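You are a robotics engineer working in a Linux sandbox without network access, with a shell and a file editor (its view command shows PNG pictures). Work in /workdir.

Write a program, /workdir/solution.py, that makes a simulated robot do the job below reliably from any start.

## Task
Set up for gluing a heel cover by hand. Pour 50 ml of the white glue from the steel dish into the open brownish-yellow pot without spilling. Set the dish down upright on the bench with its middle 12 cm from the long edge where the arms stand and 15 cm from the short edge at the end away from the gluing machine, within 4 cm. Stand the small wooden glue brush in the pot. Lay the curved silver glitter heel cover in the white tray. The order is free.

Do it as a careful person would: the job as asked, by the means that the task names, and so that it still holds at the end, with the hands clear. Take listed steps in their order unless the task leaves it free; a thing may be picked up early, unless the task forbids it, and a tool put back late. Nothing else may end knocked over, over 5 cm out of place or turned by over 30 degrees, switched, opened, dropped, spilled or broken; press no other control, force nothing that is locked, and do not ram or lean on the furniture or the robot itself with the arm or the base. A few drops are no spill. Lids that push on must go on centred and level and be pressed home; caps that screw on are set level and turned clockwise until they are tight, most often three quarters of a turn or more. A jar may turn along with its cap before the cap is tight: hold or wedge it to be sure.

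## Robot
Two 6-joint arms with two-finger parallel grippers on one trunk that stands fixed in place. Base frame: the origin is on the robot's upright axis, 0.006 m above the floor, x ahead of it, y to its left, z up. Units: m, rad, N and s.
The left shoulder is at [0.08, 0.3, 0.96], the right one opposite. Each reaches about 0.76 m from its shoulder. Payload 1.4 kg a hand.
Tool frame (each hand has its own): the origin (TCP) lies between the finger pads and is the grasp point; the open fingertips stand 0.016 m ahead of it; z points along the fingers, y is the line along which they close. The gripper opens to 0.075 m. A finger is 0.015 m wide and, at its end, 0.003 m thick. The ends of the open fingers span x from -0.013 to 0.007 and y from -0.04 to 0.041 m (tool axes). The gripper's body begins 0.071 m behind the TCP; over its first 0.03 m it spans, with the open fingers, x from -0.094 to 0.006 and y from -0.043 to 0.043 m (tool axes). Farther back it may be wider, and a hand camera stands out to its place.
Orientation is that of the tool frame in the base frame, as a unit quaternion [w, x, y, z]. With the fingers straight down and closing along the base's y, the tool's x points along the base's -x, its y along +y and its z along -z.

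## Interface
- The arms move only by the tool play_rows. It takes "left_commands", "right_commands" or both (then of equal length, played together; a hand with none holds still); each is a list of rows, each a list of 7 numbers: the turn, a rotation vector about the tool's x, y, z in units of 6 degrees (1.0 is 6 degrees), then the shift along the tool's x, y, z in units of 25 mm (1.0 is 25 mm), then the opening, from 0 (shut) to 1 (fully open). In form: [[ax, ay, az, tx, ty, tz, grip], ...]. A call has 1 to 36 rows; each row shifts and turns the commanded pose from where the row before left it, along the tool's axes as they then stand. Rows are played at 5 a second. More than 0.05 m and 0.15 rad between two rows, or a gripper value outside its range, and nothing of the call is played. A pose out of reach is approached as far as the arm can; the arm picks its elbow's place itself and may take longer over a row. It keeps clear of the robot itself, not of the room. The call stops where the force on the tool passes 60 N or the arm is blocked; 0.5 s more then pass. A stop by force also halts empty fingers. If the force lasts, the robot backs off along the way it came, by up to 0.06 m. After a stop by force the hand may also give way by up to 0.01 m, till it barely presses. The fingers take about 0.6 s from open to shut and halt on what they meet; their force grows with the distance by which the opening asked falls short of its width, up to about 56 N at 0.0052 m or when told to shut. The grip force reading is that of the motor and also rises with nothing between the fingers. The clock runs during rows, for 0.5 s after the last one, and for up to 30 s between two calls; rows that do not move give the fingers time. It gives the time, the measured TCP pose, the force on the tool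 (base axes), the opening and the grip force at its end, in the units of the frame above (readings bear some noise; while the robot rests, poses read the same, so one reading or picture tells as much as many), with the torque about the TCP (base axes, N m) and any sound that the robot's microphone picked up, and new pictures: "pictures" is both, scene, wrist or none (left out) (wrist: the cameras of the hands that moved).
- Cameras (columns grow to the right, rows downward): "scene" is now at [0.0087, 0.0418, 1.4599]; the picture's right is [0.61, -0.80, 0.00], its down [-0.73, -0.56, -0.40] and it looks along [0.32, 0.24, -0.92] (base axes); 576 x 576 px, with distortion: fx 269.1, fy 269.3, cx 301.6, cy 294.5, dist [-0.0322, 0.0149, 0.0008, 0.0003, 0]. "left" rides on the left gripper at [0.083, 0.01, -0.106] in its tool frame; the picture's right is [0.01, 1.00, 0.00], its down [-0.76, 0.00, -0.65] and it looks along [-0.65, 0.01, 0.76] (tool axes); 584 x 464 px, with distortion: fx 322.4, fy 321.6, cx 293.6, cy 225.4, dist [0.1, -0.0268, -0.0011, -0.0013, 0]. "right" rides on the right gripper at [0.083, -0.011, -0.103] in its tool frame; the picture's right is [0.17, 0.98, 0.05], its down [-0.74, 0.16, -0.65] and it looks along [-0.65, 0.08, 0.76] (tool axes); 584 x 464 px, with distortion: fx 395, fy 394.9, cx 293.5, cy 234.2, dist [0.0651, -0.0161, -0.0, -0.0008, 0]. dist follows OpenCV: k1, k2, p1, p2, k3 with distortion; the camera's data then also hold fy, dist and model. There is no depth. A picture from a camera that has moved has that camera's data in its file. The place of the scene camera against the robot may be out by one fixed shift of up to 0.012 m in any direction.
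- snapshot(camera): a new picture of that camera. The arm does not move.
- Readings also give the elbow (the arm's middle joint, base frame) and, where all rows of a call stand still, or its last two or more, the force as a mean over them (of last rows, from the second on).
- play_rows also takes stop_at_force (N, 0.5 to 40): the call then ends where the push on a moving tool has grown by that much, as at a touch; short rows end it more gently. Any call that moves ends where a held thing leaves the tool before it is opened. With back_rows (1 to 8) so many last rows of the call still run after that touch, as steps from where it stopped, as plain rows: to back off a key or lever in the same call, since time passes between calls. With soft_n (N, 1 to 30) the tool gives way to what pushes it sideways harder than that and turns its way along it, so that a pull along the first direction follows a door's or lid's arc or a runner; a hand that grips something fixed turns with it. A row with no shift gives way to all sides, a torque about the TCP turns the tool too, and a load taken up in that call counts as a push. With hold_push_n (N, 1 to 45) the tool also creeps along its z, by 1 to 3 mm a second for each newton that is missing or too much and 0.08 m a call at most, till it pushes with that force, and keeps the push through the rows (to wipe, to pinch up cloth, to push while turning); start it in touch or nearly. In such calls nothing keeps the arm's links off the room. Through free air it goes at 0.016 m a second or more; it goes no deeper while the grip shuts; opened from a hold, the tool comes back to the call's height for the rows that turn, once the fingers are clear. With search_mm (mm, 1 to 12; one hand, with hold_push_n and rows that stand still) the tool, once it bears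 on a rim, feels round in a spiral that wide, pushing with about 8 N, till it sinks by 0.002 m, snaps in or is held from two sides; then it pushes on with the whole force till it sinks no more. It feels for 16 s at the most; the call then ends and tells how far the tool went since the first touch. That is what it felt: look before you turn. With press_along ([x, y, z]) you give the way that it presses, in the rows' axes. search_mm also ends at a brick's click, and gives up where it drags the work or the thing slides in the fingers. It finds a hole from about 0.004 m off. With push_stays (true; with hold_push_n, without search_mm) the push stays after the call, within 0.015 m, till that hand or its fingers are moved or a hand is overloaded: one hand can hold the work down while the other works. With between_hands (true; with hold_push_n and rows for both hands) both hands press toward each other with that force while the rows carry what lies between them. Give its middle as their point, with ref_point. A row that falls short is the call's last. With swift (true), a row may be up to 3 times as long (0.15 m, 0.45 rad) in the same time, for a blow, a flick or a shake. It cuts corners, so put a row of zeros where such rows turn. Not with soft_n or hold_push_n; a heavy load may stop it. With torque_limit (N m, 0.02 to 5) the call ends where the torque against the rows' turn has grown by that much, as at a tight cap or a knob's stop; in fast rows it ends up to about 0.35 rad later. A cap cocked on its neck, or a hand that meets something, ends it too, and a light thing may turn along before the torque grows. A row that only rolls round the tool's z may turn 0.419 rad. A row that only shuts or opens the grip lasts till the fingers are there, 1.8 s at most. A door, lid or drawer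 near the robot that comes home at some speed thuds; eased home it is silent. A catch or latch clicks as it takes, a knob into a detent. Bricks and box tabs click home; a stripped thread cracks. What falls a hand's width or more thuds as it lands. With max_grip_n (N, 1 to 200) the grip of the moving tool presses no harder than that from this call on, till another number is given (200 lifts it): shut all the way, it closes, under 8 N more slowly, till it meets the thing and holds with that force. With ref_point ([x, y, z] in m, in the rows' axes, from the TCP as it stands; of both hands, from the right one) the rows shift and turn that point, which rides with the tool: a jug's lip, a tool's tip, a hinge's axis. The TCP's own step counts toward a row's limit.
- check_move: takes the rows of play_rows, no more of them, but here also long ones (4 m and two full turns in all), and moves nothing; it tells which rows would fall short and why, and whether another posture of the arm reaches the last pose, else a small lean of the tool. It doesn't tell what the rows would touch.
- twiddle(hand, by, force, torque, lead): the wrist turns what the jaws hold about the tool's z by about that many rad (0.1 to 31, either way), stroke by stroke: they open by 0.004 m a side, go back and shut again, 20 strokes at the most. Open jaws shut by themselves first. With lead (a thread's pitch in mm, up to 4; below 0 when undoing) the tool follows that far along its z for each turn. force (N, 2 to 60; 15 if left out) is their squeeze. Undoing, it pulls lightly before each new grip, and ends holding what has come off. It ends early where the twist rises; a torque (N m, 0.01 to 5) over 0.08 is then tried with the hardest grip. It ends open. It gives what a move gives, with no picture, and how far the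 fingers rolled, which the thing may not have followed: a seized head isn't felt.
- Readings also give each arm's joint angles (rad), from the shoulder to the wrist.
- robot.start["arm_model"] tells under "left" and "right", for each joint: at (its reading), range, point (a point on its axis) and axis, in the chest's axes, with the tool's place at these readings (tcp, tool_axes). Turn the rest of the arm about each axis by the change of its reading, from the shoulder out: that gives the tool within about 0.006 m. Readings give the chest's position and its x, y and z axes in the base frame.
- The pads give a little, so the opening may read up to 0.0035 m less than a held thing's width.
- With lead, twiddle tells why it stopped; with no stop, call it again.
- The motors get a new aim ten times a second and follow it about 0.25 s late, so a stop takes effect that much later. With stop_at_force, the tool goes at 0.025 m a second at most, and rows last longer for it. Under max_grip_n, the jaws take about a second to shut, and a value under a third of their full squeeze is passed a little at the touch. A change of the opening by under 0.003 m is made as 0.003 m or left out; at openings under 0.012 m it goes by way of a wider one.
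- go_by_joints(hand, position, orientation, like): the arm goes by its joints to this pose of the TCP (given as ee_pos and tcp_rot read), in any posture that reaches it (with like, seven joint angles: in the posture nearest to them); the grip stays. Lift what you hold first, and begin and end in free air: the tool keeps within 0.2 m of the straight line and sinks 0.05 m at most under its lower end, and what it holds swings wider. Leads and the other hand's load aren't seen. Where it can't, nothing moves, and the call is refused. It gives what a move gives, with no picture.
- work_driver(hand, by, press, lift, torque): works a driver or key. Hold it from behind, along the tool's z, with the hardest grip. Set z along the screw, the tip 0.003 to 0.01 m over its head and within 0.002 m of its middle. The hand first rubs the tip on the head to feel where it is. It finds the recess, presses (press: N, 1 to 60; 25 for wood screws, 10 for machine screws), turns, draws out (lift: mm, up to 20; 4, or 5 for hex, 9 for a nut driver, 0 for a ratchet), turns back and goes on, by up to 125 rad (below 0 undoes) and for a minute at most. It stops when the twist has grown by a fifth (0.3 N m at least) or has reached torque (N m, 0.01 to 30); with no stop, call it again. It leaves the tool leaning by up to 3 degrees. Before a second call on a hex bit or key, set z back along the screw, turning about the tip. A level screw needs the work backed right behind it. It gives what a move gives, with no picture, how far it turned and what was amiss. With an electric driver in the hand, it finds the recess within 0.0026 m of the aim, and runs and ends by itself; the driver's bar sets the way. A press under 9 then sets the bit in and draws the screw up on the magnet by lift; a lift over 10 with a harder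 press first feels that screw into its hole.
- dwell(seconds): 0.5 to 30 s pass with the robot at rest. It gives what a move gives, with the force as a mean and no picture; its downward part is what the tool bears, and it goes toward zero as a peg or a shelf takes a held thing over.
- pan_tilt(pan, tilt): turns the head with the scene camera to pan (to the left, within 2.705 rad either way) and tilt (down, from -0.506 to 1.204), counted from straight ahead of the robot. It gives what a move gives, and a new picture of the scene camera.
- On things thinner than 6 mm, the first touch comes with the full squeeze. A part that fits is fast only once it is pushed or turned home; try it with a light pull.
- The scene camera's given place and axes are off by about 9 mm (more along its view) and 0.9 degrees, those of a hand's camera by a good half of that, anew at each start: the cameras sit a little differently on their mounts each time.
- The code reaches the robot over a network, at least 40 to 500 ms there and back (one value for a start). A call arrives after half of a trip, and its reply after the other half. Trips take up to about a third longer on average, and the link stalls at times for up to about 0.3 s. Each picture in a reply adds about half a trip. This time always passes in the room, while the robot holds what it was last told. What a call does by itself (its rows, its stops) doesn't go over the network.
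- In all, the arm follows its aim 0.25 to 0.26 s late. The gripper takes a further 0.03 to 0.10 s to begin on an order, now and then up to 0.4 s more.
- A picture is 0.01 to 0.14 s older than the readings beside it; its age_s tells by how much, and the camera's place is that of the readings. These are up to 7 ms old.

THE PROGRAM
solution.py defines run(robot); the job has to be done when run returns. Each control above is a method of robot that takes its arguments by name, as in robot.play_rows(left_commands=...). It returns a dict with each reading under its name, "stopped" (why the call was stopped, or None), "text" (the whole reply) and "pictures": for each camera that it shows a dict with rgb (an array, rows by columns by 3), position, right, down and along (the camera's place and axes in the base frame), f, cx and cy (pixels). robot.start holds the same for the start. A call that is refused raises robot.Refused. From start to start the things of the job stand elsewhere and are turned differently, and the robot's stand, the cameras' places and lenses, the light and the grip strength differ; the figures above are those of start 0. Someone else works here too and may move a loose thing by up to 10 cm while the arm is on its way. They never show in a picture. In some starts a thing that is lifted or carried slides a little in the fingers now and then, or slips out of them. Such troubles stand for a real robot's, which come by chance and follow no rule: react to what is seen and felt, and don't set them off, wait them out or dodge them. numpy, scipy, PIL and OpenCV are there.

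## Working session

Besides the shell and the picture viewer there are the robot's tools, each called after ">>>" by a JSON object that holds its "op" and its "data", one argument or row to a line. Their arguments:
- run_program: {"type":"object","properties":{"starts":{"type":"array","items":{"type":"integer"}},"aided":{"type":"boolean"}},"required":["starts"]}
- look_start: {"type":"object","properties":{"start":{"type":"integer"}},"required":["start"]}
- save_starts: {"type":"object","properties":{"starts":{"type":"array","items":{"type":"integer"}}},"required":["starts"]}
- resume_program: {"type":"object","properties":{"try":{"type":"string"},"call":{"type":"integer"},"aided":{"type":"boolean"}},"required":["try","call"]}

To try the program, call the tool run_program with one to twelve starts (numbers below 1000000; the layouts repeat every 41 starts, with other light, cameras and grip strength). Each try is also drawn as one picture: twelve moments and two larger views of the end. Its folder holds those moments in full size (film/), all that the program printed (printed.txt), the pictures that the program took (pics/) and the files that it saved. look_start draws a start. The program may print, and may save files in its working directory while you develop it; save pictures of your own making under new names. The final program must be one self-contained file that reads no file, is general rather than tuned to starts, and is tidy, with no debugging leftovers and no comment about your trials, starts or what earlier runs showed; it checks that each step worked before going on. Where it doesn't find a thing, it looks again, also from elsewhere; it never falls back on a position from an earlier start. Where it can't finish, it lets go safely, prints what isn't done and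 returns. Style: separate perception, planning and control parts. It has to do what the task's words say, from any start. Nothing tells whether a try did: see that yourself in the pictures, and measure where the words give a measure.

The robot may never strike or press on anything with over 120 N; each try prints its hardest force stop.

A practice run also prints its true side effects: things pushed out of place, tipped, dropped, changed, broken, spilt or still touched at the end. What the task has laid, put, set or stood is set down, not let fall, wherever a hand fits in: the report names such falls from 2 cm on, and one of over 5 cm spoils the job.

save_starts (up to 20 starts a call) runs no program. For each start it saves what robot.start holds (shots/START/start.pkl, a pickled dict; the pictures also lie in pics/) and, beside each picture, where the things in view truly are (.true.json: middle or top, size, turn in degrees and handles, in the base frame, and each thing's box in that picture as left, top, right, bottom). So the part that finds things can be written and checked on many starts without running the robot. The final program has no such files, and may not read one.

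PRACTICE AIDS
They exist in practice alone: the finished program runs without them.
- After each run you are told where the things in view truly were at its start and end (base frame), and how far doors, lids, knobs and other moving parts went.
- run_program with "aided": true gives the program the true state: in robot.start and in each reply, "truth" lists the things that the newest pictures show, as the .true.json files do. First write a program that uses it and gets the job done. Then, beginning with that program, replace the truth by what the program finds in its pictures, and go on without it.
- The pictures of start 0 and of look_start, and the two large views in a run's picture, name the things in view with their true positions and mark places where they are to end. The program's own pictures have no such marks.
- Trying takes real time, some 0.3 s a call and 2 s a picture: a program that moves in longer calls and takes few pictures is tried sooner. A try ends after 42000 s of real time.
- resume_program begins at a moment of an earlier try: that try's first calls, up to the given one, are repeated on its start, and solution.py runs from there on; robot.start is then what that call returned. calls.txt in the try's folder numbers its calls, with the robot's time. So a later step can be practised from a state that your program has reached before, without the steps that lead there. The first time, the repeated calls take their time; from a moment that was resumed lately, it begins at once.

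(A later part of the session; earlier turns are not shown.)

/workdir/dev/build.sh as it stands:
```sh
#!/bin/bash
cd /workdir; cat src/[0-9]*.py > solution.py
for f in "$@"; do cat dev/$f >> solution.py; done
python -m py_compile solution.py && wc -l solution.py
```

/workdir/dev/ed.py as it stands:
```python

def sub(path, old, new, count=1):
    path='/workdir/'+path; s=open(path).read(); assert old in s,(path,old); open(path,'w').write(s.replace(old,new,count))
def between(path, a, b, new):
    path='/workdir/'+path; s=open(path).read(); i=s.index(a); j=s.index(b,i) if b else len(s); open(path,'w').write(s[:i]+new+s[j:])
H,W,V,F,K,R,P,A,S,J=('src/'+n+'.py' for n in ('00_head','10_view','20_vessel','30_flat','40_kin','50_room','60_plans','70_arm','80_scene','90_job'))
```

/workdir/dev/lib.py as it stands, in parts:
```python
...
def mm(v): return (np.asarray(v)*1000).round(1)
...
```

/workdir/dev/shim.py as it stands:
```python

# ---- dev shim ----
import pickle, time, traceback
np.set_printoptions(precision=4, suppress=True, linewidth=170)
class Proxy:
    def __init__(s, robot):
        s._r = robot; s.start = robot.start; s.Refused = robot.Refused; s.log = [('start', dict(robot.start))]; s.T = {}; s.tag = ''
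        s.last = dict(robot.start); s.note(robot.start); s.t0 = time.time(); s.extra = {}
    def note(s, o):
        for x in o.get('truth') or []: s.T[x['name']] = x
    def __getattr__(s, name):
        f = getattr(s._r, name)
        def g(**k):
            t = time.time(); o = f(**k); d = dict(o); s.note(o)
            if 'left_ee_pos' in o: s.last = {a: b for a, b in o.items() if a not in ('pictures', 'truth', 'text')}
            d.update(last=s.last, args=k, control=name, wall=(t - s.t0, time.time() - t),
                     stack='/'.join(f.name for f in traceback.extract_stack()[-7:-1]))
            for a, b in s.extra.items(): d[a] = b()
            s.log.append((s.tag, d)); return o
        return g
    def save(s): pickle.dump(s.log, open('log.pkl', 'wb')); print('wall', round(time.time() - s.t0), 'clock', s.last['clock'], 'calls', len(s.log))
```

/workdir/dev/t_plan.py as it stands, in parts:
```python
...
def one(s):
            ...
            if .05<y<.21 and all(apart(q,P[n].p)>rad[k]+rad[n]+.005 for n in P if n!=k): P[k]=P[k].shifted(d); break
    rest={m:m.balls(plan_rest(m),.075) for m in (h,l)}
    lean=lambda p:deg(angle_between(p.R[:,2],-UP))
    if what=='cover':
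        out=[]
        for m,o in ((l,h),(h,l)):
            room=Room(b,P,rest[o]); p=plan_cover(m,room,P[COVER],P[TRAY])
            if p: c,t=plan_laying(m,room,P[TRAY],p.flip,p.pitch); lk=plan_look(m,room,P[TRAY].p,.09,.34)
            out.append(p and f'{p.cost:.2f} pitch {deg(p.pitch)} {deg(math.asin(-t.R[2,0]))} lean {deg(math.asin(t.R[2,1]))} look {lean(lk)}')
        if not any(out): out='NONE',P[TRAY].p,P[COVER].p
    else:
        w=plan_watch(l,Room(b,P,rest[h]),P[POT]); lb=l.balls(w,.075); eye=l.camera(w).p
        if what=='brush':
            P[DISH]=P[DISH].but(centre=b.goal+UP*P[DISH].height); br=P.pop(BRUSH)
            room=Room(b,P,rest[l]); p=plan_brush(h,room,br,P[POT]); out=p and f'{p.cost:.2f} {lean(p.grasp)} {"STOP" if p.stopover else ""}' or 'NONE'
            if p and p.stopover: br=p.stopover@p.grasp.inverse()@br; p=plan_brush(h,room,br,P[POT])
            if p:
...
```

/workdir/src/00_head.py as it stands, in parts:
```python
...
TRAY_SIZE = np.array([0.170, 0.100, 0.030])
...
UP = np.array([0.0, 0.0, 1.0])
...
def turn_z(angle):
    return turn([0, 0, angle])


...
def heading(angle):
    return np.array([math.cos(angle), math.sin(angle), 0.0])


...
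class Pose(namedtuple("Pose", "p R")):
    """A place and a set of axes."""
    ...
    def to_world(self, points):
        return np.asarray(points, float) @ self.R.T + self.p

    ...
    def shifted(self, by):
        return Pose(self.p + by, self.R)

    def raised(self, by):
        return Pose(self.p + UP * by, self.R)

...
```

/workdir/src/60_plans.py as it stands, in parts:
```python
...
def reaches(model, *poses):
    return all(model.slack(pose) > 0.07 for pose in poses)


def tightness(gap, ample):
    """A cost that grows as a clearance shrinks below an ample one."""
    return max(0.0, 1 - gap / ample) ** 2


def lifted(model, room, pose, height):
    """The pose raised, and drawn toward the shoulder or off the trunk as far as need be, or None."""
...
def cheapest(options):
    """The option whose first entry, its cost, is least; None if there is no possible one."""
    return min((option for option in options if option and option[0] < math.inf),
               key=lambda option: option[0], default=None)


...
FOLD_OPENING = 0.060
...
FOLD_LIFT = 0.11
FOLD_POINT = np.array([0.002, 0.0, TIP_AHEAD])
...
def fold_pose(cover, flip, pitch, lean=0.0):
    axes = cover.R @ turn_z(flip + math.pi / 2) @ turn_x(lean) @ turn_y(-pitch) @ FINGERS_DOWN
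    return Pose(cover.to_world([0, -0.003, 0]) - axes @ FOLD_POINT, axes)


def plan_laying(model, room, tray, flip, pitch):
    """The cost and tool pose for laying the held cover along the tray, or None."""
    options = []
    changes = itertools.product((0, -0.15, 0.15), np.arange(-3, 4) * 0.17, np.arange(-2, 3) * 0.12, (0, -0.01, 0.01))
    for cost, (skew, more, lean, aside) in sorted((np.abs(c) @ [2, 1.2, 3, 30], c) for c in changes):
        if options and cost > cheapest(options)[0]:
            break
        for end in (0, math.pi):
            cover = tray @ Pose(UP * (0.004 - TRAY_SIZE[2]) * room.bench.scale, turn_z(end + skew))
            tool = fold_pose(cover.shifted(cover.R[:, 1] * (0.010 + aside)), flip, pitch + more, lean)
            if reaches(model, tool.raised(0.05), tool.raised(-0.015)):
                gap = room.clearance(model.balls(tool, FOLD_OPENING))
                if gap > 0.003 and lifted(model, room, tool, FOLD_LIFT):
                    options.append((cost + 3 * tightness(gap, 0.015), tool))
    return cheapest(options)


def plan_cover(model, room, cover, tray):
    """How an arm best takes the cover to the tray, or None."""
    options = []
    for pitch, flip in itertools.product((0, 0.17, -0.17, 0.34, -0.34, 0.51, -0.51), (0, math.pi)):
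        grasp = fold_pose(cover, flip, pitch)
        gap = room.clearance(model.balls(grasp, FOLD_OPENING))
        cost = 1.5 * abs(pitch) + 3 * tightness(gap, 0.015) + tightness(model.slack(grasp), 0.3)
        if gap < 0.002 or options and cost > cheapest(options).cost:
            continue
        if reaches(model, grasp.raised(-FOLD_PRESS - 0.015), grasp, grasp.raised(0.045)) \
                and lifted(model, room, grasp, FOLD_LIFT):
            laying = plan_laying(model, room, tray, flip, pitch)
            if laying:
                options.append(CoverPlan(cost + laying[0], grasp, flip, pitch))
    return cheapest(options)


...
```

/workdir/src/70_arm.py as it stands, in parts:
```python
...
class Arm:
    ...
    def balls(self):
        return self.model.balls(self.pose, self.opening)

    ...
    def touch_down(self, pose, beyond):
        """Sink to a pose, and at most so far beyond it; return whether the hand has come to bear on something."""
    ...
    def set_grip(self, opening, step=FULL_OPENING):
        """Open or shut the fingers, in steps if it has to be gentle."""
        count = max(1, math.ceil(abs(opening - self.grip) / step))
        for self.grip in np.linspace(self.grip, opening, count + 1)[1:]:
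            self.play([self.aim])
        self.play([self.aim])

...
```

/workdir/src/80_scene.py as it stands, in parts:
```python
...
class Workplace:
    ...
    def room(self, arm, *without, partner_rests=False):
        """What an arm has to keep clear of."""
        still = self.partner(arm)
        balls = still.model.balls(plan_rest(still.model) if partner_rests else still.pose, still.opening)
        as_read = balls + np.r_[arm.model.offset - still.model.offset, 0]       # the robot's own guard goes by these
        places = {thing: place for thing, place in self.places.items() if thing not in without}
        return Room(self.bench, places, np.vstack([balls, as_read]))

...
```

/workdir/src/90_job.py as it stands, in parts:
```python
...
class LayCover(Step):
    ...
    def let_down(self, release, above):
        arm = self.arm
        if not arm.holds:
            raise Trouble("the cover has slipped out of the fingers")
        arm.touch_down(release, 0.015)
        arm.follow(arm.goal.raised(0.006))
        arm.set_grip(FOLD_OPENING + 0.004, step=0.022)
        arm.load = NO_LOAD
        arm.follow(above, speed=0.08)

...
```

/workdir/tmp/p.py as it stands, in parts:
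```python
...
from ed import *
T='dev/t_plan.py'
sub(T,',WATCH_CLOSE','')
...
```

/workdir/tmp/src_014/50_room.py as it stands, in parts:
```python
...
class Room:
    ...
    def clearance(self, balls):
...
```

```bash
cd /workdir/dev && export OMP_NUM_THREADS=1; python - <<'E'
from ed import *
between(P,'def plan_laying','def plan_cover','''def laying_opening(tool):
    """How far the fingers open in the tray: the less, the more the lower one would dig in."""
    return FOLD_OPENING * (1.07 - 1.1 * abs(tool.R[2, 1]))


def plan_laying(model, room, tray, flip, pitch):
    """The cost and tool pose for laying the held cover along the tray, or None."""
    options = []
    off_trunk = heading(0) + UP
    changes = itertools.product((0, -0.15, 0.15), np.arange(-3, 4) * 0.17, np.arange(-4, 5) * 0.12, (0, 0.007, 0.014))
    for cost, (skew, more, lean, dodge) in sorted((np.abs(c) @ [2, 1.2, 2.5, 45], c) for c in changes):
        if options and cost > cheapest(options)[0]:
            break
        for end in (0, math.pi):
            cover = tray @ Pose(UP * (0.004 - TRAY_SIZE[2]) * room.bench.scale, turn_z(end + skew))
            tool = fold_pose(cover.shifted(cover.R[:, 1] * 0.01 + off_trunk * dodge), flip, pitch + more, lean)
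            if reaches(model, tool.raised(0.05), tool.raised(-0.015)):
                gap = room.clearance(model.balls(tool, laying_opening(tool)))
                if gap > 0.002 and lifted(model, room, tool, FOLD_LIFT):
                    options.append((cost + 3 * tightness(gap, 0.015), tool))
    return cheapest(options)


''')
sub(J,'arm.touch_down(release, 0.015)','arm.touch_down(release, 0.01)')
sub(J,'arm.set_grip(FOLD_OPENING + 0.004, step=0.022)','arm.set_grip(laying_opening(release), step=0.022)')
sub('dev/t_plan.py',"look {lean(lk)}')","gap {mm(room.clearance(m.balls(t,laying_opening(t))))} z {mm(t.to_world(FOLD_POINT)[2]-b.z):.0f}')")
E
python t_plan.py cover | awk -F"'" '{ if ($2+0>0.5 && $4+0>0.5 || /None|NONE/) print }'; for s in 1 2 3; do python t_plan.py cover $s | grep NONE; done
```

```text
5  ['0.64 pitch 10 10 lean -7 gap 12.5 z 4', '0.66 pitch 10 29 lean 0 gap 18.5 z 4'] 0.2s
6  ['0.81 pitch 19 19 lean 7 gap 15.7 z 4', '0.51 pitch 19 19 lean 0 gap 28.2 z 4'] 0.1s
7  ['1.34 pitch 10 -10 lean 0 gap 13.1 z 18', '1.63 pitch 0 -10 lean 7 gap 11.6 z 18'] 1.9s
8  ['1.14 pitch 10 -10 lean 0 gap 9.0 z 4', '0.76 pitch 10 19 lean 0 gap 21.0 z 4'] 1.1s
12  ['0.76 pitch 10 0 lean -7 gap 14.6 z 4', '0.66 pitch 10 29 lean 0 gap 19.4 z 4'] 0.2s
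13  ['0.71 pitch 0 0 lean 0 gap 12.5 z 18', '0.67 pitch 0 10 lean 7 gap 11.5 z 4'] 0.4s
14  ['0.91 pitch 0 -10 lean 0 gap 12.5 z 18', '0.87 pitch 10 39 lean 0 gap 24.1 z 4'] 1.0s
16  ['2.30 pitch 10 9 lean -28 gap 10.8 z 11', '2.17 pitch 10 9 lean 21 gap 12.4 z 18'] 2.8s
26  ['1.31 pitch 10 -10 lean 0 gap 13.8 z 18', '1.17 pitch 10 39 lean -7 gap 15.6 z 4'] 1.1s
27  ['0.55 pitch 10 10 lean 0 gap 15.3 z 4', '0.76 pitch 10 19 lean 0 gap 17.9 z 4'] 0.2s
29  ['2.32 pitch 19 26 lean -28 gap 12.4 z 11', '2.58 pitch -10 -9 lean 21 gap 9.2 z 18'] 3.4s
30  ['0.86 pitch 0 -10 lean 0 gap 13.5 z 18', '0.61 pitch 0 29 lean 0 gap 17.8 z 4'] 0.8s
34  ['0.96 pitch 10 29 lean -7 gap 16.7 z 4', '0.69 pitch 0 29 lean 0 gap 17.0 z 4'] 0.3s
35  ['2.11 pitch 10 -19 lean 0 gap 8.3 z 18', '1.00 pitch 0 29 lean 0 gap 10.8 z 4'] 2.0s
19 heel cover ('NONE', array([0.336 , 0.035 , 0.7634]), array([ 0.4891, -0.0379,  0.735 ])) 0.0s
29 tray ('NONE', array([0.1857, 0.1977, 0.7633]), array([ 0.362, -0.003,  0.735])) 2.2smultiprocessing.pool.RemoteTraceback: 
"""
Traceback (most recent call last):
  File "/workdir/dev/t_plan.py", line 23, in one
    if p: c,t=plan_laying(m,room,P[TRAY],p.flip,p.pitch); lk=plan_look(m,room,P[TRAY].p,.09,.34)
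                                                             ~~~~~~~~~^^^^^^^^^^^^^^^^^^^^^^^^^^
  File "/workdir/src/50_room.py", line 148, in plan_look
    raise Trouble("no pose to look from")
lib.Trouble: no pose to look from
"""

The above exception was the direct cause of the following exception:

Traceback (most recent call last):
  File "/workdir/dev/t_plan.py", line 46, in <module>
    with Pool(2) as p: print('\n'.join(p.map(one,range(40))))
                                       ~~~~~^^^^^^^^^^^^^^^
lib.Trouble: no pose to look from
```

```bash
cd /workdir && dev/build.sh shim.py trace.py
```

```text
2288 solution.py
```

>>> {"op": "run_program", "data": {
  "starts": [29,16,44,7],
  "aided": true
}}

```text
start 29: the program ran to its end; ended at 14 s after 5 calls; force stops 0; side effects: none; picture: runs/018_start29/film.png
truly, at the start (base frame, m): steel glue dish middle [0.605, -0.14, 0.754], turned 139.0 degrees; yellow glue pot middle [0.423, -0.092, 0.775], turned 0.0 degrees; bench back strip top [0.25, 0.107, 0.734], turned 139.0 degrees; glue brush middle [0.536, -0.217, 0.739], turned -76.0 degrees; long glitter heel cover middle [0.362, -0.003, 0.734], its own corners [[0.392, 0.021, 0.734], [0.364, 0.069, 0.734], [0.316, -0.059, 0.734], [0.369, -0.041, 0.734]], 100% lying open; white work tray middle [0.192, 0.103, 0.748], turned 139.0 degrees; rubber stamp middle [0.384, 0.253, 0.773], turned 140.0 degrees; batch card middle [0.28, 0.318, 0.742], turned 148.0 degrees; glued block of batch cards middle [0.281, 0.312, 0.739], turned 141.0 degrees; tally sheet middle [0.358, 0.425, 0.747], its own corners [[0.464, 0.443, 0.746], [0.376, 0.532, 0.746], [0.251, 0.408, 0.746], [0.339, 0.319, 0.746]], 100% lying open; tally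 book middle [0.369, 0.436, 0.741], turned 135.0 degrees; large shoe heel middle [0.458, 0.216, 0.746], turned 73.0 degrees; yellow pull ring middle [0.276, 0.477, 0.736], turned 147.0 degrees; small shoe heel middle [0.476, 0.133, 0.743], turned -16.0 degrees; glue pot lid middle [0.271, 0.544, 0.738], turned 139.0 degrees; large shoe heel middle [0.543, 0.425, 0.759], turned 115.0 degrees
truly, at the end (base frame, m): steel glue dish middle [0.605, -0.14, 0.754], turned 139.0 degrees; yellow glue pot middle [0.423, -0.092, 0.775], turned 0.0 degrees; bench back strip top [0.25, 0.107, 0.734], turned 139.0 degrees; glue brush middle [0.536, -0.217, 0.739], turned -76.0 degrees; long glitter heel cover middle [0.362, -0.003, 0.734], its own corners [[0.392, 0.021, 0.734], [0.364, 0.069, 0.734], [0.316, -0.059, 0.734], [0.369, -0.041, 0.734]], 100% lying open; white work tray middle [0.192, 0.103, 0.748], turned 139.0 degrees; tally sheet middle [0.358, 0.425, 0.747], its own corners [[0.464, 0.443, 0.746], [0.376, 0.532, 0.746], [0.251, 0.408, 0.746], [0.339, 0.319, 0.746]], 100% lying open; tally book middle [0.369, 0.436, 0.741], turned 135.0 degrees; batch card middle [0.28, 0.318, 0.742], turned 148.0 degrees; yellow pull ring middle [0.276, 0.477, 0.736], turned 147.0 degrees; glued block of batch cards middle [0.281, 0.312, 0.739], turned 141.0 degrees; rubber stamp middle [0.384, 0.253, 0.773], turned 140.0 degrees; glue pot lid middle [0.271, 0.544, 0.738], turned 139.0 degrees; medium shoe heel middle [0.508, 0.486, 0.745], turned 59.0 degrees; large shoe heel middle [0.543, 0.425, 0.759], turned 115.0 degrees; wooden mallet middle [0.186, 0.586, 0.786], turned -160.0 degrees
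Nothing is done: no pose to look from.
wall 20 clock 14.3 calls 6

start 16: the program ran to its end; ended at 494 s after 275 calls; force stops 0; side effects: none; picture: runs/018_start16/film.png
truly, at the start (base frame, m): steel glue dish middle [0.654, -0.255, 0.78], turned 61.0 degrees; yellow glue pot middle [0.499, -0.097, 0.802], turned -145.0 degrees; bench back strip top [0.293, 0.069, 0.76], turned 135.0 degrees; glue brush middle [0.594, -0.182, 0.765], turned 46.0 degrees; long glitter heel cover middle [0.4, -0.051, 0.761], its own corners [[0.433, -0.028, 0.76], [0.406, 0.023, 0.76], [0.35, -0.105, 0.761], [0.405, -0.09, 0.76]], 100% lying open; white work tray middle [0.218, 0.124, 0.775], turned -46.0 degrees; batch card middle [0.336, 0.282, 0.769], turned 144.0 degrees; glued block of batch cards middle [0.337, 0.276, 0.765], turned 137.0 degrees; rubber stamp middle [0.432, 0.204, 0.8], turned 124.0 degrees; tally sheet middle [0.422, 0.387, 0.773], its own corners [[0.532, 0.398, 0.773], [0.448, 0.495, 0.773], [0.312, 0.376, 0.773], [0.396, 0.28, 0.773]], 100% lying open; tally book middle [0.434, 0.397, 0.767], turned 131.0 degrees; yellow pull ring middle [0.342, 0.445, 0.762], turned 143.0 degrees; large shoe heel middle [0.551, 0.235, 0.772], turned 9.0 degrees; large shoe heel middle [0.611, 0.376, 0.786], turned 112.0 degrees; glue pot lid middle [0.341, 0.514, 0.764], turned 135.0 degrees; small shoe heel middle [0.506, 0.101, 0.769], turned -1.0 degrees
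truly, at the end (base frame, m): steel glue dish middle [0.685, -0.337, 0.78], turned 61.0 degrees; yellow glue pot middle [0.504, -0.098, 0.802], turned -144.0 degrees; bench back strip top [0.293, 0.069, 0.76], turned 135.0 degrees; glue brush middle [0.509, -0.101, 0.812], turned 133.0 degrees; long glitter heel cover middle [0.405, -0.053, 0.768], its own corners [[0.428, -0.044, 0.767], [0.399, 0.002, 0.76], [0.369, -0.095, 0.761], [0.421, -0.074, 0.766]], 85% lying open; white work tray middle [0.218, 0.124, 0.775], turned -46.0 degrees; yellow pull ring middle [0.342, 0.445, 0.762], turned 143.0 degrees; tally sheet middle [0.422, 0.387, 0.773], its own corners [[0.532, 0.398, 0.773], [0.448, 0.495, 0.773], [0.312, 0.376, 0.773], [0.396, 0.28, 0.773]], 100% lying open; batch card middle [0.336, 0.282, 0.769], turned 144.0 degrees; tally book middle [0.434, 0.397, 0.767], turned 131.0 degrees; glued block of batch cards middle [0.337, 0.276, 0.765], turned 137.0 degrees; glue pot lid middle [0.341, 0.514, 0.764], turned 135.0 degrees; rubber stamp middle [0.432, 0.204, 0.8], turned 124.0 degrees; medium shoe heel middle [0.568, 0.455, 0.771], turned 38.0 degrees; bundle of red heel covers middle [0.505, 0.577, 0.766], turned 171.0 degrees; large shoe heel middle [0.551, 0.235, 0.772], turned 9.0 degrees
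[  8   19.6] scale 1.0079 true 1.0 head [ 4.4 -8.6 -2.2] cam [] goal [ 0.6777 -0.3298  0.7576]
[ 46   85.3] RECOVER Trouble("something is in the arm's way")
[ 68  119.7] RECOVER Moved('the heel cover has turned')
[ 77  138.4] RECOVER Moved('the heel cover has turned')
[ 86  157.3] RECOVER Moved('the heel cover is not where it was')
[135  253.2] RECOVER Trouble("something is in the arm's way")
[157  288.4] RECOVER Moved('the heel cover is not where it was')
Not done: laying the heel cover in the tray: the heel cover is not where it was.
[210  385.1] poured 58.7
[230  422.6] poured stock 57.4
Done: pouring 50 ml of glue into the pot.
Done: setting the dish down by the bench's corner.
Done: standing the brush in the pot.
wall 1208 clock 493.5 calls 276

start 44: the program ran to its end; ended at 335 s after 184 calls; force stops 0; side effects: none; picture: runs/018_start44/film.png
truly, at the start (base frame, m): steel glue dish middle [0.712, -0.189, 0.778], turned -103.0 degrees; yellow glue pot middle [0.613, -0.088, 0.8], turned 50.0 degrees; bench back strip top [0.35, 0.069, 0.757], turned 141.0 degrees; glue brush middle [0.525, -0.189, 0.762], turned 103.0 degrees; long glitter heel cover middle [0.472, -0.041, 0.758], its own corners [[0.503, -0.014, 0.757], [0.471, 0.035, 0.757], [0.427, -0.101, 0.758], [0.481, -0.08, 0.757]], 100% lying open; white work tray middle [0.309, 0.058, 0.772], turned -47.0 degrees; batch card middle [0.372, 0.291, 0.766], turned 150.0 degrees; glued block of batch cards middle [0.373, 0.284, 0.762], turned 143.0 degrees; tally sheet middle [0.448, 0.406, 0.77], its own corners [[0.558, 0.429, 0.77], [0.463, 0.518, 0.77], [0.338, 0.384, 0.77], [0.433, 0.295, 0.77]], 100% lying open; tally book middle [0.459, 0.418, 0.764],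 turned 137.0 degrees; rubber stamp middle [0.497, 0.177, 0.798], turned 111.0 degrees; yellow pull ring middle [0.36, 0.457, 0.76], turned 149.0 degrees; large shoe heel middle [0.559, 0.235, 0.77], turned 14.0 degrees; glue pot lid middle [0.352, 0.527, 0.762], turned 141.0 degrees; medium shoe heel middle [0.579, 0.502, 0.768], turned 71.0 degrees; small shoe heel middle [0.601, 0.121, 0.767], turned 1.0 degrees
truly, at the end (base frame, m): steel glue dish middle [0.768, -0.289, 0.778], turned -154.0 degrees; yellow glue pot middle [0.574, -0.166, 0.8], turned 51.0 degrees; bench back strip top [0.35, 0.069, 0.757], turned 141.0 degrees; glue brush middle [0.578, -0.171, 0.811], turned 125.0 degrees; long glitter heel cover middle [0.314, 0.064, 0.766], its own corners [[0.31, 0.096, 0.762], [0.255, 0.076, 0.762], [0.334, 0.007, 0.765], [0.346, 0.063, 0.762]], 98% lying open; white work tray middle [0.309, 0.058, 0.772], turned -47.0 degrees; yellow pull ring middle [0.36, 0.457, 0.76], turned 149.0 degrees; batch card middle [0.372, 0.291, 0.766], turned 150.0 degrees; tally sheet middle [0.448, 0.406, 0.77], its own corners [[0.558, 0.429, 0.77], [0.463, 0.518, 0.77], [0.338, 0.384, 0.77], [0.433, 0.295, 0.77]], 100% lying open; glued block of batch cards middle [0.373, 0.284, 0.762], turned 143.0 degrees; tally book middle [0.459, 0.418, 0.764], turned 137.0 degrees; glue pot lid middle [0.352, 0.527, 0.762], turned 141.0 degrees; wooden mallet middle [0.261, 0.567, 0.812], turned -158.0 degrees; tangle of rubber bands middle [0.213, 0.558, 0.777], turned 156.0 degrees; tangle of rubber bands middle [0.238, 0.614, 0.777], turned 156.0 degrees; bundle of maroon heel covers middle [0.354, 0.635, 0.76], turned 146.0 degrees
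[  7   24.6] scale 1.0104 true 1.0205 head [11.5  4.2  9.6] cam [[-0.4, -0.3, -1.4]] goal [ 0.788  -0.2955  0.7667]
Done: laying the heel cover in the tray.
[114  200.7] poured 57.9
[132  231.8] poured stock 57.0
Done: pouring 50 ml of glue into the pot.
Done: setting the dish down by the bench's corner.
Done: standing the brush in the pot.
wall 1031 clock 334.4 calls 185

start 7: the program ran to its end; ended at 322 s after 201 calls; force stops 0; side effects: none; picture: runs/018_start7/film.png
truly, at the start (base frame, m): steel glue dish middle [0.612, -0.222, 0.795], turned -31.0 degrees; yellow glue pot middle [0.565, -0.107, 0.818], turned 131.0 degrees; bench back strip top [0.321, 0.062, 0.774], turned 131.0 degrees; glue brush middle [0.462, -0.156, 0.779], turned 18.0 degrees; long glitter heel cover middle [0.422, -0.068, 0.775], its own corners [[0.457, -0.047, 0.775], [0.434, 0.006, 0.775], [0.367, -0.121, 0.775], [0.425, -0.109, 0.775]], 100% lying open; white work tray middle [0.236, 0.118, 0.79], turned -79.0 degrees; batch card middle [0.38, 0.277, 0.784], turned 140.0 degrees; glued block of batch cards middle [0.38, 0.271, 0.78], turned 133.0 degrees; tally sheet middle [0.476, 0.379, 0.788], its own corners [[0.589, 0.383, 0.788], [0.51, 0.487, 0.788], [0.362, 0.375, 0.788], [0.442, 0.271, 0.788]], 100% lying open; tally book middle [0.489, 0.389, 0.782], turned 127.0 degrees; rubber stamp middle [0.475, 0.177, 0.816], turned 127.0 degrees; yellow pull ring middle [0.397, 0.444, 0.777], turned 139.0 degrees; large shoe heel middle [0.575, 0.204, 0.787], turned 53.0 degrees; glue pot lid middle [0.401, 0.515, 0.779], turned 131.0 degrees; large shoe heel middle [0.669, 0.354, 0.801], turned 108.0 degrees; small shoe heel middle [0.56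, 0.058, 0.784], turned -23.0 degrees
truly, at the end (base frame, m): steel glue dish middle [0.693, -0.392, 0.795], turned -42.0 degrees; yellow glue pot middle [0.611, -0.118, 0.818], turned 131.0 degrees; bench back strip top [0.321, 0.062, 0.774], turned 131.0 degrees; glue brush middle [0.462, -0.156, 0.779], turned 18.0 degrees; long glitter heel cover middle [0.253, 0.124, 0.783], its own corners [[0.235, 0.095, 0.78], [0.29, 0.074, 0.779], [0.269, 0.186, 0.78], [0.227, 0.146, 0.779]], 100% lying open; white work tray middle [0.236, 0.118, 0.79], turned -79.0 degrees; yellow pull ring middle [0.397, 0.444, 0.777], turned 139.0 degrees; wooden mallet middle [0.318, 0.57, 0.829], turned -168.0 degrees; glue pot lid middle [0.401, 0.515, 0.779], turned 131.0 degrees; tally sheet middle [0.476, 0.379, 0.788], its own corners [[0.589, 0.383, 0.788], [0.51, 0.487, 0.788], [0.362, 0.375, 0.788], [0.442, 0.271, 0.788]], 100% lying open; batch card middle [0.38, 0.277, 0.784], turned 140.0 degrees; glued block of batch cards middle [0.38, 0.271, 0.78], turned 133.0 degrees; tangle of rubber bands middle [0.269, 0.57, 0.794], turned 146.0 degrees; tally book middle [0.489, 0.389, 0.782], turned 127.0 degrees; tangle of rubber bands middle [0.303, 0.621, 0.794], turned 146.0 degrees; bundle of maroon heel covers middle [0.422, 0.622, 0.778], turned 136.0 degrees
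[  7   21.6] scale 1.0238 true 1.0273 head [-1.3 13.6 -3.2] cam [] goal [ 0.7054 -0.3948  0.7748]
Done: laying the heel cover in the tray.
[109  190.6] poured 50.2
[126  222.4] poured stock 49.7
Done: pouring 50 ml of glue into the pot.
Done: setting the dish down by the bench's corner.
[140  240.5] RECOVER Trouble("the pot can't be made out from close by")
[152  255.3] RECOVER Trouble("the pot can't be made out from close by")
[164  270.0] RECOVER Trouble("the pot can't be made out from close by")
[176  285.2] RECOVER Trouble("the pot can't be made out from close by")
[188  300.5] RECOVER Trouble("the pot can't be made out from close by")
[200  315.6] RECOVER Trouble("the pot can't be made out from close by")
Not done: standing the brush in the pot: the pot can't be made out from close by.
wall 1004 clock 321.6 calls 202
```

```bash
cd /workdir; cat runs/018_start29/trace.txt | cut -c1-200; echo; cut -c1-190 runs/018_start16/trace.txt | head -110
```

```text
[  3    6.0] note dish [ 0.607 -0.135  0.762] d 0.9 sup 1.00 lev 22.5 ml 83.4 shore 0.53 err [1.7 5.5 8.1] 
[  3    6.0] note pot [ 0.427 -0.086  0.784] d 0.76 sup 1.00 err [3.8 6.2 9.1] 
[  3    6.0] note heel cover [ 0.375 -0.002  0.743] d 0.8 yaw -111 size 1.013 score 0.82 err [12.8  0.9  8.6] 
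[  3    6.0] note brush [ 0.541 -0.211  0.747] d 0.91 yaw -77 size 0.997 score 0.62 err [5.  6.2 7.6] 

[  3    6.5] note dish [ 0.648 -0.244  0.781] d 0.94 sup 0.98 lev 23.2 ml 85.3 shore 0.51 err [-6.5 11.2  0.8] 
[  3    6.5] note pot [ 0.494 -0.087  0.803] d 0.78 sup 1.00 err [-4.9 10.4  1.4] 
[  3    6.5] note heel cover [ 0.403 -0.044  0.761] d 0.8 yaw -114 size 1.016 score 0.84 err [ 3.3  6.8 -0.2] 
[  3    6.5] note brush [ 0.59  -0.171  0.765] d 0.91 yaw 46 size 0.996 score 0.58 err [-4.4 11.1 -0.1] 
[  4   11.2] note tray [0.219 0.136 0.775] d 0.74 yaw -48 size 1.002 score 0.77 err [ 1.  12.4  0.2] 
[  6   16.4] note dish [ 0.649 -0.25   0.773] d 0.43 sup 1.00 lev 23.3 ml 85.1 shore 0.71 err [-4.6  5.3 -6.6] [-3.4 -0.5]
[  8   19.6] note dish [ 0.652 -0.252  0.777] d 0.22 sup 0.94 lev 22.6 ml 89.0 shore 0.69 err [-1.5  2.5 -2.6] [-2.5 -0.5]
[  8   19.6] scale 1.0079 true 1.0 head [ 4.4 -8.6 -2.2] cam [] goal [ 0.6777 -0.3298  0.7576]
[  8   19.6] ===== laying the heel cover in the tray
[  8   19.6] plan_cover (1.78, 10, False) 0.9s
[  8   19.6] plan_cover (2.06, 19, False) 0.8s
[ 10   25.9] note tray [0.219 0.125 0.773] d 0.34 yaw -48 size 1.017 score 0.70 err [ 0.9  0.5 -2.1] 
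[ 10   25.9] cover share 0.0
[ 12   30.1] note heel cover [ 0.409 -0.055  0.759] d 0.28 yaw -114 size 1.008 score 0.83 err [ 9.3 -4.2 -2.4] 
[ 12   30.1] plan_cover (1.84, 10, False) 1.0s
[ 16   38.3] note heel cover [ 0.406 -0.053  0.759] d 0.17 yaw -113 size 1.030 score 0.80 err [ 6.3 -1.9 -2.4] 
[ 21   45.4] touch_down True right lag [ 0.8 -0.9  5.4] z 25.0 Fz 1.5 M -0.02 g 60.1 0.1
[ 24   47.8] note heel cover [ 0.412 -0.053  0.759] d 0.17 yaw -113 size 0.988 score 0.81 err [ 9.  -3.  -2.4] 
[ 26   49.8] note heel cover [ 0.413 -0.055  0.759] d 0.18 yaw -113 size 0.988 score 0.81 err [10.4 -5.  -2.4] 
[ 32   58.1] touch_down True right lag [1.3 0.9 5.6] z 16.6 Fz 1.9 M -0.01 g 60.1 0.2
[ 32   58.1] landed [ 0.   0.  -8.7] [[1.7, -2.4, -1.1], [1.5, -2.3, -0.6], [1.6, -2.6, -1.0]]
[ 38   65.4] press_evenly None right lag [16.1  3.4 29. ] z 13.8 Fz 9.1 M 0.08 g 60.1 0.0
[ 45   82.2] set_grip None right lag [18.9  4.9 29.1] z 13.9 Fz 8.3 M -0.08 g 2.3 24.7
[ 46   85.3] !! do Trouble something is in the arm's way
[ 46   85.3] RECOVER Trouble("something is in the arm's way")
[ 54   97.0] touch_down True right lag [1.5 0.9 7.2] z 17.6 Fz 1.7 M -0.02 g 2.3 23.9
[ 59  102.8] set_grip None right lag [0.8 1.4 2.9] z 19.3 Fz -0.6 M -0.02 g 64.4 0.0
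[ 60  105.1] ===== laying the heel cover in the tray
[ 60  105.1] plan_cover (2.34, 10, False) 1.2s
[ 60  105.1] plan_cover (2.06, 19, False) 0.8s
[ 62  109.3] note tray [0.221 0.121 0.773] d 0.33 yaw -47 size 0.991 score 0.66 err [ 2.9 -3.2 -2.1] 
[ 62  109.3] cover share 0.0
[ 64  113.4] note heel cover [ 0.411 -0.053  0.759] d 0.27 yaw -108 size 0.873 score 0.65 err [ 2.8 -6.9 -6.4] 
[ 64  113.4] plan_cover (2.58, 19, False) 0.8s
[ 68  119.7] note heel cover [ 0.428 -0.058  0.759] d 0.18 yaw 22 size 0.892 score 0.55 err [ 19.9 -11.7  -6.4] 
[ 68  119.7] !! home_in Moved the heel cover has turned
[ 68  119.7] RECOVER Moved('the heel cover has turned')
[ 69  122.2] ===== laying the heel cover in the tray
[ 69  122.2] plan_cover (1.66, 0, False) 0.7s
[ 69  122.2] plan_cover (4.26, 29, False) 0.2s
[ 71  128.0] note tray [0.221 0.122 0.773] d 0.34 yaw -48 size 0.990 score 0.68 err [ 3.2 -1.9 -2.1] 
[ 71  128.0] cover share 0.0
[ 73  132.1] note heel cover [ 0.411 -0.052  0.759] d 0.27 yaw -107 size 0.872 score 0.65 err [ 2.9 -6.5 -6.4] 
[ 73  132.1] plan_cover (2.63, 19, False) 0.8s
[ 77  138.4] note heel cover [ 0.428 -0.057  0.759] d 0.18 yaw 21 size 0.894 score 0.56 err [ 20.  -11.5  -6.4] 
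[ 77  138.4] !! home_in Moved the heel cover has turned
[ 77  138.4] RECOVER Moved('the heel cover has turned')
[ 78  141.0] ===== laying the heel cover in the tray
[ 78  141.0] plan_cover (1.81, 0, False) 0.7s
[ 78  141.0] plan_cover (4.31, 29, False) 0.2s
[ 80  146.7] note tray [0.221 0.122 0.773] d 0.34 yaw -48 size 0.991 score 0.68 err [ 3.  -1.9 -2.1] 
[ 80  146.7] cover share 0.0
[ 82  150.9] note heel cover [ 0.411 -0.052  0.759] d 0.27 yaw -108 size 0.873 score 0.65 err [ 3.3 -6.4 -6.4] 
[ 82  150.9] plan_cover (2.64, 19, False) 0.9s
[ 86  157.3] not seen heel cover
[ 86  157.3] !! home_in Moved the heel cover is not where it was
[ 86  157.3] RECOVER Moved('the heel cover is not where it was')
[ 87  159.9] ===== laying the heel cover in the tray
[ 87  159.9] plan_cover (2.64, 19, False) 0.9s
[ 87  159.9] plan_cover (2.02, 19, False) 0.8s
[ 89  165.3] note pot [ 0.502 -0.095  0.798] d 0.24 sup 0.90 err [ 2.7  1.8 -3.9] [-2.2  0.8]
[ 91  169.5] note pot [ 0.487 -0.105  0.804] d 0.47 sup 0.88 err [-12.4  -8.4   1.9] [ 1.7 -5. ]
[ 91  169.5] watch offset [15.1 10.2 -5.8] cam []
[ 94  180.7] note tray [0.222 0.128 0.773] d 0.34 yaw -49 size 1.009 score 0.65 err [ 3.6  3.9 -2.1] 
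[ 94  180.7] cover share 0.0
[ 96  184.7] note heel cover [ 0.417 -0.057  0.759] d 0.27 yaw -112 size 0.952 score 0.55 err [  9.3 -11.3  -6.4] 
[ 96  184.7] plan_cover (2.06, 19, False) 0.9s
[100  190.5] note heel cover [ 0.428 -0.056  0.759] d 0.17 yaw -110 size 0.917 score 0.60 err [19.7 -9.8 -6.4] 
[102  192.5] note heel cover [ 0.429 -0.053  0.759] d 0.17 yaw -109 size 0.916 score 0.60 err [20.8 -6.6 -6.4] 
[108  200.8] touch_down True left lag [ 0.4 -2.1  9. ] z 26.8 Fz 1.9 M 0.04 g 60.1 0.0
[111  203.3] note heel cover [ 0.419 -0.056  0.759] d 0.16 yaw -113 size 0.907 score 0.53 err [10.2 -8.8 -6.4] 
[113  205.6] note heel cover [ 0.419 -0.055  0.759] d 0.17 yaw -112 size 0.884 score 0.54 err [ 9.6 -7.8 -6.4] 
[121  216.7] touch_down True left lag [ 1.3 -0.2  7. ] z 15.0 Fz 0.8 M -0.04 g 60.1 0.0
[121  216.7] landed [ 15.1  10.2 -14. ] [[-5.0, 1.4, 2.5], [-4.5, 1.5, 1.6], [-4.6, 1.5, 1.6]]
[127  224.0] press_evenly None left lag [ 10.9 -10.1  29.4] z 13.2 Fz 7.9 M 0.08 g 60.1 0.1
[134  250.1] set_grip None left lag [ 14.2 -13.4  29.9] z 13.7 Fz 8.0 M 0.0 g 2.3 22.0
[135  253.2] !! do Trouble something is in the arm's way
[135  253.2] RECOVER Trouble("something is in the arm's way")
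[144  266.1] touch_down True left lag [ 0.3 -0.9  6.7] z 16.0 Fz 1.0 M -0.01 g 2.3 21.5
[149  271.5] set_grip None left lag [-0.1 -0.1  2.9] z 18.2 Fz 0.0 M 0.01 g 64.4 0.1
[150  273.9] ===== laying the heel cover in the tray
[150  273.9] plan_cover (2.49, 10, False) 1.1s
[150  273.9] plan_cover (2.06, 19, False) 0.8s
[152  279.2] note tray [0.224 0.127 0.773] d 0.34 yaw -49 size 0.981 score 0.66 err [ 5.6  3.3 -2.1] 
[152  279.2] cover share 0.0
[154  283.7] note heel cover [ 0.419 -0.04   0.759] d 0.27 yaw -103 size 0.918 score 0.51 err [13.9 13.  -9.4] 
[154  283.7] plan_cover (2.06, 19, False) 0.8s
[157  288.4] not seen heel cover
[157  288.4] !! home_in Moved the heel cover is not where it was
[157  288.4] RECOVER Moved('the heel cover is not where it was')
[158  290.9] ===== pouring 50 ml of glue into the pot
[161  299.0] note dish [ 0.654 -0.251  0.772] d 0.22 sup 0.99 lev 22.9 ml 86.1 shore 0.87 err [-0.5  4.2 -7.8] [-2.7 -0.6]
[163  302.3] note pot [ 0.502 -0.095  0.799] d 0.23 sup 0.90 err [ 2.8  1.8 -3.1] [-2.2  0.8]
[165  306.6] note pot [ 0.502 -0.094  0.784] d 0.48 sup 0.87 err [  2.7   2.5 -17.7] [ 1.7 -5. ]
[165  306.6] watch offset [15.3  9.5  0.5] cam [[-5.0, 1.4, 2.5], [-4.5, 1.5, 1.6], [-4.6, 1.5, 1.6], [-5.0, 1.4, 2.5], [-4.8, 1.5, 2.0]]
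[165  306.6] plan_dish (0.94, 20, False) 1.7s
[170  317.9] note dish [ 0.655 -0.258  0.769] d 0.2 sup 0.93 lev 22.5 ml 88.5 shore 0.51 err [  0.8  -2.7 -10.9] [-1.5  1.5]
[173  321.2] note dish [ 0.655 -0.258  0.769] d 0.2 sup 0.93 lev 22.4 ml 88.8 shore 0.52 err [  1.1  -2.7 -11.2] [-1.5  1.7]
[177  325.9] note dish [ 0.655 -0.257  0.77 ] d 0.18 sup 0.93 lev 22.4 ml 88.8 shore 0.00 err [  1.2  -2.4 -10.2] [-1.4  1.3]
[183  333.2] set_grip None right lag [ 2.8 -1.   0.9] z 29.5 Fz 1.1 M -0.03 g 4.7 51.4
[188  338.7] hold 23.0 axis [ 0.8 -1. ] g 4.7 trim [8.7 1.3 9.1] lag [0.7 0.3 3.4]
[190  342.0] hold 22.7 axis [ 2.  -0.5] g 4.7 trim [6.1 0.9 6.4] lag [-1.4 -0.5 -5.2]
[194  349.5] hold 20.9 axis [2.1 0.9] g 4.7 trim [ 5.5  6.  19.1] lag [ 0.6 -0.4  1.2]
[195  349.5] aim off [-4.7  8.3 -3.6] tilt [0.  2.3 1.7] lag [ 0.6 -0.4  1.2] sup 0.84 lev 21.8 ml 93.0 shore 0.45
[200  358.6] aim off [-1.4 -0.1 -9. ] tilt [25.  23.8 23.9] lag [-0.8 -0.   1.1] sup 0.90
[202  364.0] aim off [-1.9  2.  -8.7] tilt [34.9 33.4 31.5] lag [ 1.2  0.  -1.2] sup 0.82
[204  368.1] pot support 0.69
[204  368.1] aim off [-0.6  1.2 -9.8] tilt [40.3 38.4 36.4] lag [2.5 0.3 0.4] sup 0.84
[206  372.0] pot support 0.68
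[206  372.0] aim off [ -0.5   1.2 -11.1] tilt [44.7 43.  38.5] lag [ 2.6  0.8 -0.3] sup 0.87
```

```bash
cd /workdir && awk -v a=66 -v b=134 '{n=substr($0,2,3)+0} n>=a&&n<=b' runs/018_start44/trace.txt | cut -c1-200; echo;  awk -v a=60 -v b=141 '{n=substr($0,2,3)+0} n>=a&&n<=b' runs/018_start7/trace.txt | cut -c1-200
```

```text
[ 66  122.5] note pot [ 0.572 -0.17   0.803] d 0.49 sup 0.98 err [-1.2 -3.1  3.3] [1.9 1.7]
[ 66  122.5] watch offset [ 5.  17.7 15.8] cam []
[ 66  122.5] plan_dish (1.83, 51, False) 0.6s
[ 70  129.1] note dish [ 0.712 -0.188  0.794] d 0.19 sup 0.86 lev 22.3 ml 90.4 shore 0.30 err [-0.2  0.6 16. ] [-4.1 -6.1]
[ 74  135.9] note dish [ 0.711 -0.189  0.796] d 0.18 sup 0.86 lev 22.3 ml 90.4 shore 0.00 err [-0.6 -0.1 18.1] [-4.  -6.2]
[ 79  141.6] note dish [ 0.711 -0.188  0.795] d 0.17 sup 0.75 lev 22.3 ml 90.4 shore 0.00 err [-0.8  1.5 16.8] [-3.8 -6.1]
[ 87  152.3] set_grip None right lag [1.4 1.3 2.2] z 45.5 Fz 0.8 M -0.02 g 4.7 57.9
[ 92  157.7] hold 24.6 axis [-2.9 -0.5] g 4.7 trim [ 7.1  4.2 13.8] lag [-0.2  1.3  2.4]
[ 94  160.5] hold 23.0 axis [3.  0.2] g 4.7 trim [2.5 1.5 4.8] lag [-2.7 -1.6 -9.4]
[ 99  167.5] hold 22.4 axis [4.6 0.6] g 4.7 trim [ 7.   0.  19.4] lag [0.7 0.2 2. ]
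[100  167.5] aim off [-8.3  3.5 16. ] tilt [0.  4.7 4.4] lag [0.7 0.2 2. ] sup 0.81 lev 21.1 ml 97.5 shore 0.43
[104  175.7] aim off [ -2.3 -15.3   1.3] tilt [25.2 25.2 23.2] lag [0.8 0.  1. ] sup 0.94
[106  181.2] aim off [ -3.6 -16.9  -0.6] tilt [35.1 34.6 30.6] lag [0.6 0.1 1.1] sup 0.88
[108  185.1] aim off [ -4.6 -16.2  -0.6] tilt [40.5 39.7 35.4] lag [2.1 0.9 2.4] sup 0.84
[110  188.9] pot support 0.77
[110  188.9] aim off [ -6.6 -13.7   2. ] tilt [45.  44.6 44. ] lag [3.  2.5 5.5] sup 0.88
[112  194.7] aim off [ -6.5 -15.    0.7] tilt [45.8 45.5 43. ] lag [3.6 2.3 2.9] sup 0.86
[114  200.7] aim off [ -3.8 -13.2   3.4] tilt [0.  1.1 3.2] lag [ 2.7  2.6 16.9] sup 0.93 lev 31.9 ml 35.6 shore 0.38
[114  200.7] poured 57.9
[117  208.3] hold 26.7 axis [-1.6  3.4] g 4.7 trim [0. 0. 0.] lag [-4.6  0.3 -2.1]
[123  215.9] touch_down True right lag [ 2.4 -0.1  8. ] z 52.0 Fz 1.1 M -0.07 g 4.7 57.7
[127  220.0] set_grip None right lag [ 2.5 -0.1  8.3] z 52.3 Fz 0.3 M 0.01 g 28.1 0.0
[132  231.8] note dish [ 0.766 -0.279  0.803] d 0.22 sup 0.95 lev 33.1 ml 29.5 shore 0.76 err [-1.7 10.2 25.5] [-3.6 -4.1]
[132  231.8] poured stock 57.0
[132  231.8] ===== setting the dish down by the bench's corner
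[134  234.6] note dish [ 0.772 -0.281  0.802] d 0.22 sup 0.93 lev 33.1 ml 29.5 shore 0.79 err [ 3.7  7.9 24.1] [-3.6 -4.1]
[134  234.6] ===== standing the brush in the pot

[ 61  106.8] note dish [ 0.607 -0.224  0.791] d 0.22 sup 0.98 lev 25.5 ml 74.2 shore 0.97 err [-5.  -1.7 -4.1] [-0.4 -3.2]
[ 63  109.6] note pot [ 0.609 -0.119  0.817] d 0.27 sup 0.82 err [-2.2 -1.4 -1.1] [ 1.  -1.5]
[ 65  111.6] note pot [ 0.61  -0.122  0.818] d 0.24 sup 0.79 err [-0.8 -4.3 -0.4] [ 1.2 -1.7]
[ 67  115.9] note pot [ 0.615 -0.121  0.815] d 0.47 sup 0.69 err [ 3.5 -2.7 -3. ] [1.  0.7]
[ 67  115.9] watch offset [-4.3 -1.6  2.6] cam [[-4.8, -2.5, 2.8]]
[ 67  115.9] plan_dish (1.89, 20, False) 1.8s
[ 71  126.2] note dish [ 0.612 -0.226  0.795] d 0.19 sup 0.88 lev 24.8 ml 78.3 shore 0.53 err [ 0.  -4.3 -0.2] [ 2.1 -0.6]
[ 74  129.5] note dish [ 0.613 -0.226  0.795] d 0.19 sup 0.89 lev 24.9 ml 78.0 shore 0.56 err [ 0.5 -4.2 -0. ] [ 2.  -0.6]
[ 76  131.7] note dish [ 0.613 -0.227  0.795] d 0.17 sup 0.80 lev 24.8 ml 78.4 shore 0.42 err [ 1.1 -5.  -0.1] [ 2.8 -0.3]
[ 82  139.6] set_grip None right lag [0.9 0.5 1.6] z 35.5 Fz 0.1 M 0.04 g 3.1 59.0
[ 85  142.5] hold 23.3 axis [0.  0.7] g 3.1 trim [ 7.9 -2.5 13.1] lag [ 0.1 -1.9  0.4]
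[ 87  145.6] hold 22.3 axis [ 1.1 -1.9] g 3.1 trim [ 7.9 -2.5 13.1] lag [3.  0.1 8.7]
[ 92  153.2] hold 23.8 axis [3.1 1.3] g 3.1 trim [2.7 1.  3.4] lag [ -2.5  -0.7 -11.2]
[ 93  153.2] aim off [ 2.5 10.   6.4] tilt [0.  3.3 1.5] lag [ -2.5  -0.7 -11.2] sup 0.87 lev 23.1 ml 88.7 shore 0.45
[ 99  163.9] aim off [ 4.8  6.2 -0.2] tilt [27.9 27.4 23. ] lag [ 0.2  1.  -4.1] sup 0.93
[101  170.0] aim off [ 5.1  5.  -5. ] tilt [40.6 39.8 31.7] lag [-0.4 -1.2  3.3] sup 0.76
[103  174.3] pot support 0.71
[103  174.3] aim off [ 4.5  6.3 -3. ] tilt [47.4 46.4 45.2] lag [ 0.5 -0.4  2.8] sup 0.90
[105  177.4] aim off [ 4.6  6.  -3.3] tilt [49.5 48.3 46.3] lag [ 1.7 -0.4  2.4] sup 0.96
[107  184.1] aim off [ 4.2  5.4 -4.1] tilt [54.  53.1 51.8] lag [ 0.8 -0.3  1.9] sup 0.92
[109  190.6] aim off [ 2.2 10.8  9. ] tilt [0.  1.3 2.3] lag [0.3 0.1 0.5] sup 0.88 lev 31.7 ml 38.4 shore 0.42
[109  190.6] poured 50.2
[112  198.2] hold 19.3 axis [ 1.5 -2.6] g 2.4 trim [ 1.4 -0.7  2.2] lag [-3.   5.4  3.4]
[117  205.4] touch_down True right lag [-1.9  0.6  4.9] z 40.3 Fz -0.1 M -0.07 g 2.4 59.2
[121  209.7] set_grip None right lag [-1.9 -0.1  5.6] z 41.0 Fz 0.0 M -0.0 g 27.9 0.0
[126  222.4] note dish [ 0.69  -0.392  0.792] d 0.21 sup 0.91 lev 34.1 ml 25.0 shore 0.85 err [-3.3 -0.4 -2.6] [-0.3 -3.5]
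[126  222.4] poured stock 49.7
[126  222.4] ===== setting the dish down by the bench's corner
[128  224.8] note dish [ 0.69  -0.393  0.794] d 0.21 sup 0.86 lev 33.6 ml 28.0 shore 0.67 err [-3.1 -0.9 -1.5] [ 0.2 -3.1]
[128  224.8] ===== standing the brush in the pot
[130  228.2] not seen pot
[132  230.7] note pot [ 0.609 -0.125  0.821] d 0.42 sup 0.69 err [-1.6 -7.3  3.2] [ 1.7 -2.8]
[134  233.1] not seen pot
[136  235.6] note pot [ 0.628 -0.114  0.819] d 0.43 sup 0.73 err [16.5  4.2  1.3] [1.8 0.4]
[138  238.1] not seen pot
[140  240.5] note pot [ 0.624 -0.114  0.819] d 0.42 sup 0.68 err [12.6  3.6  0.6] [ 1.5 -0.1]
[140  240.5] !! do Trouble the pot can't be made out from close by
[140  240.5] RECOVER Trouble("the pot can't be made out from close by")
[140  240.5] ===== standing the brush in the pot
```

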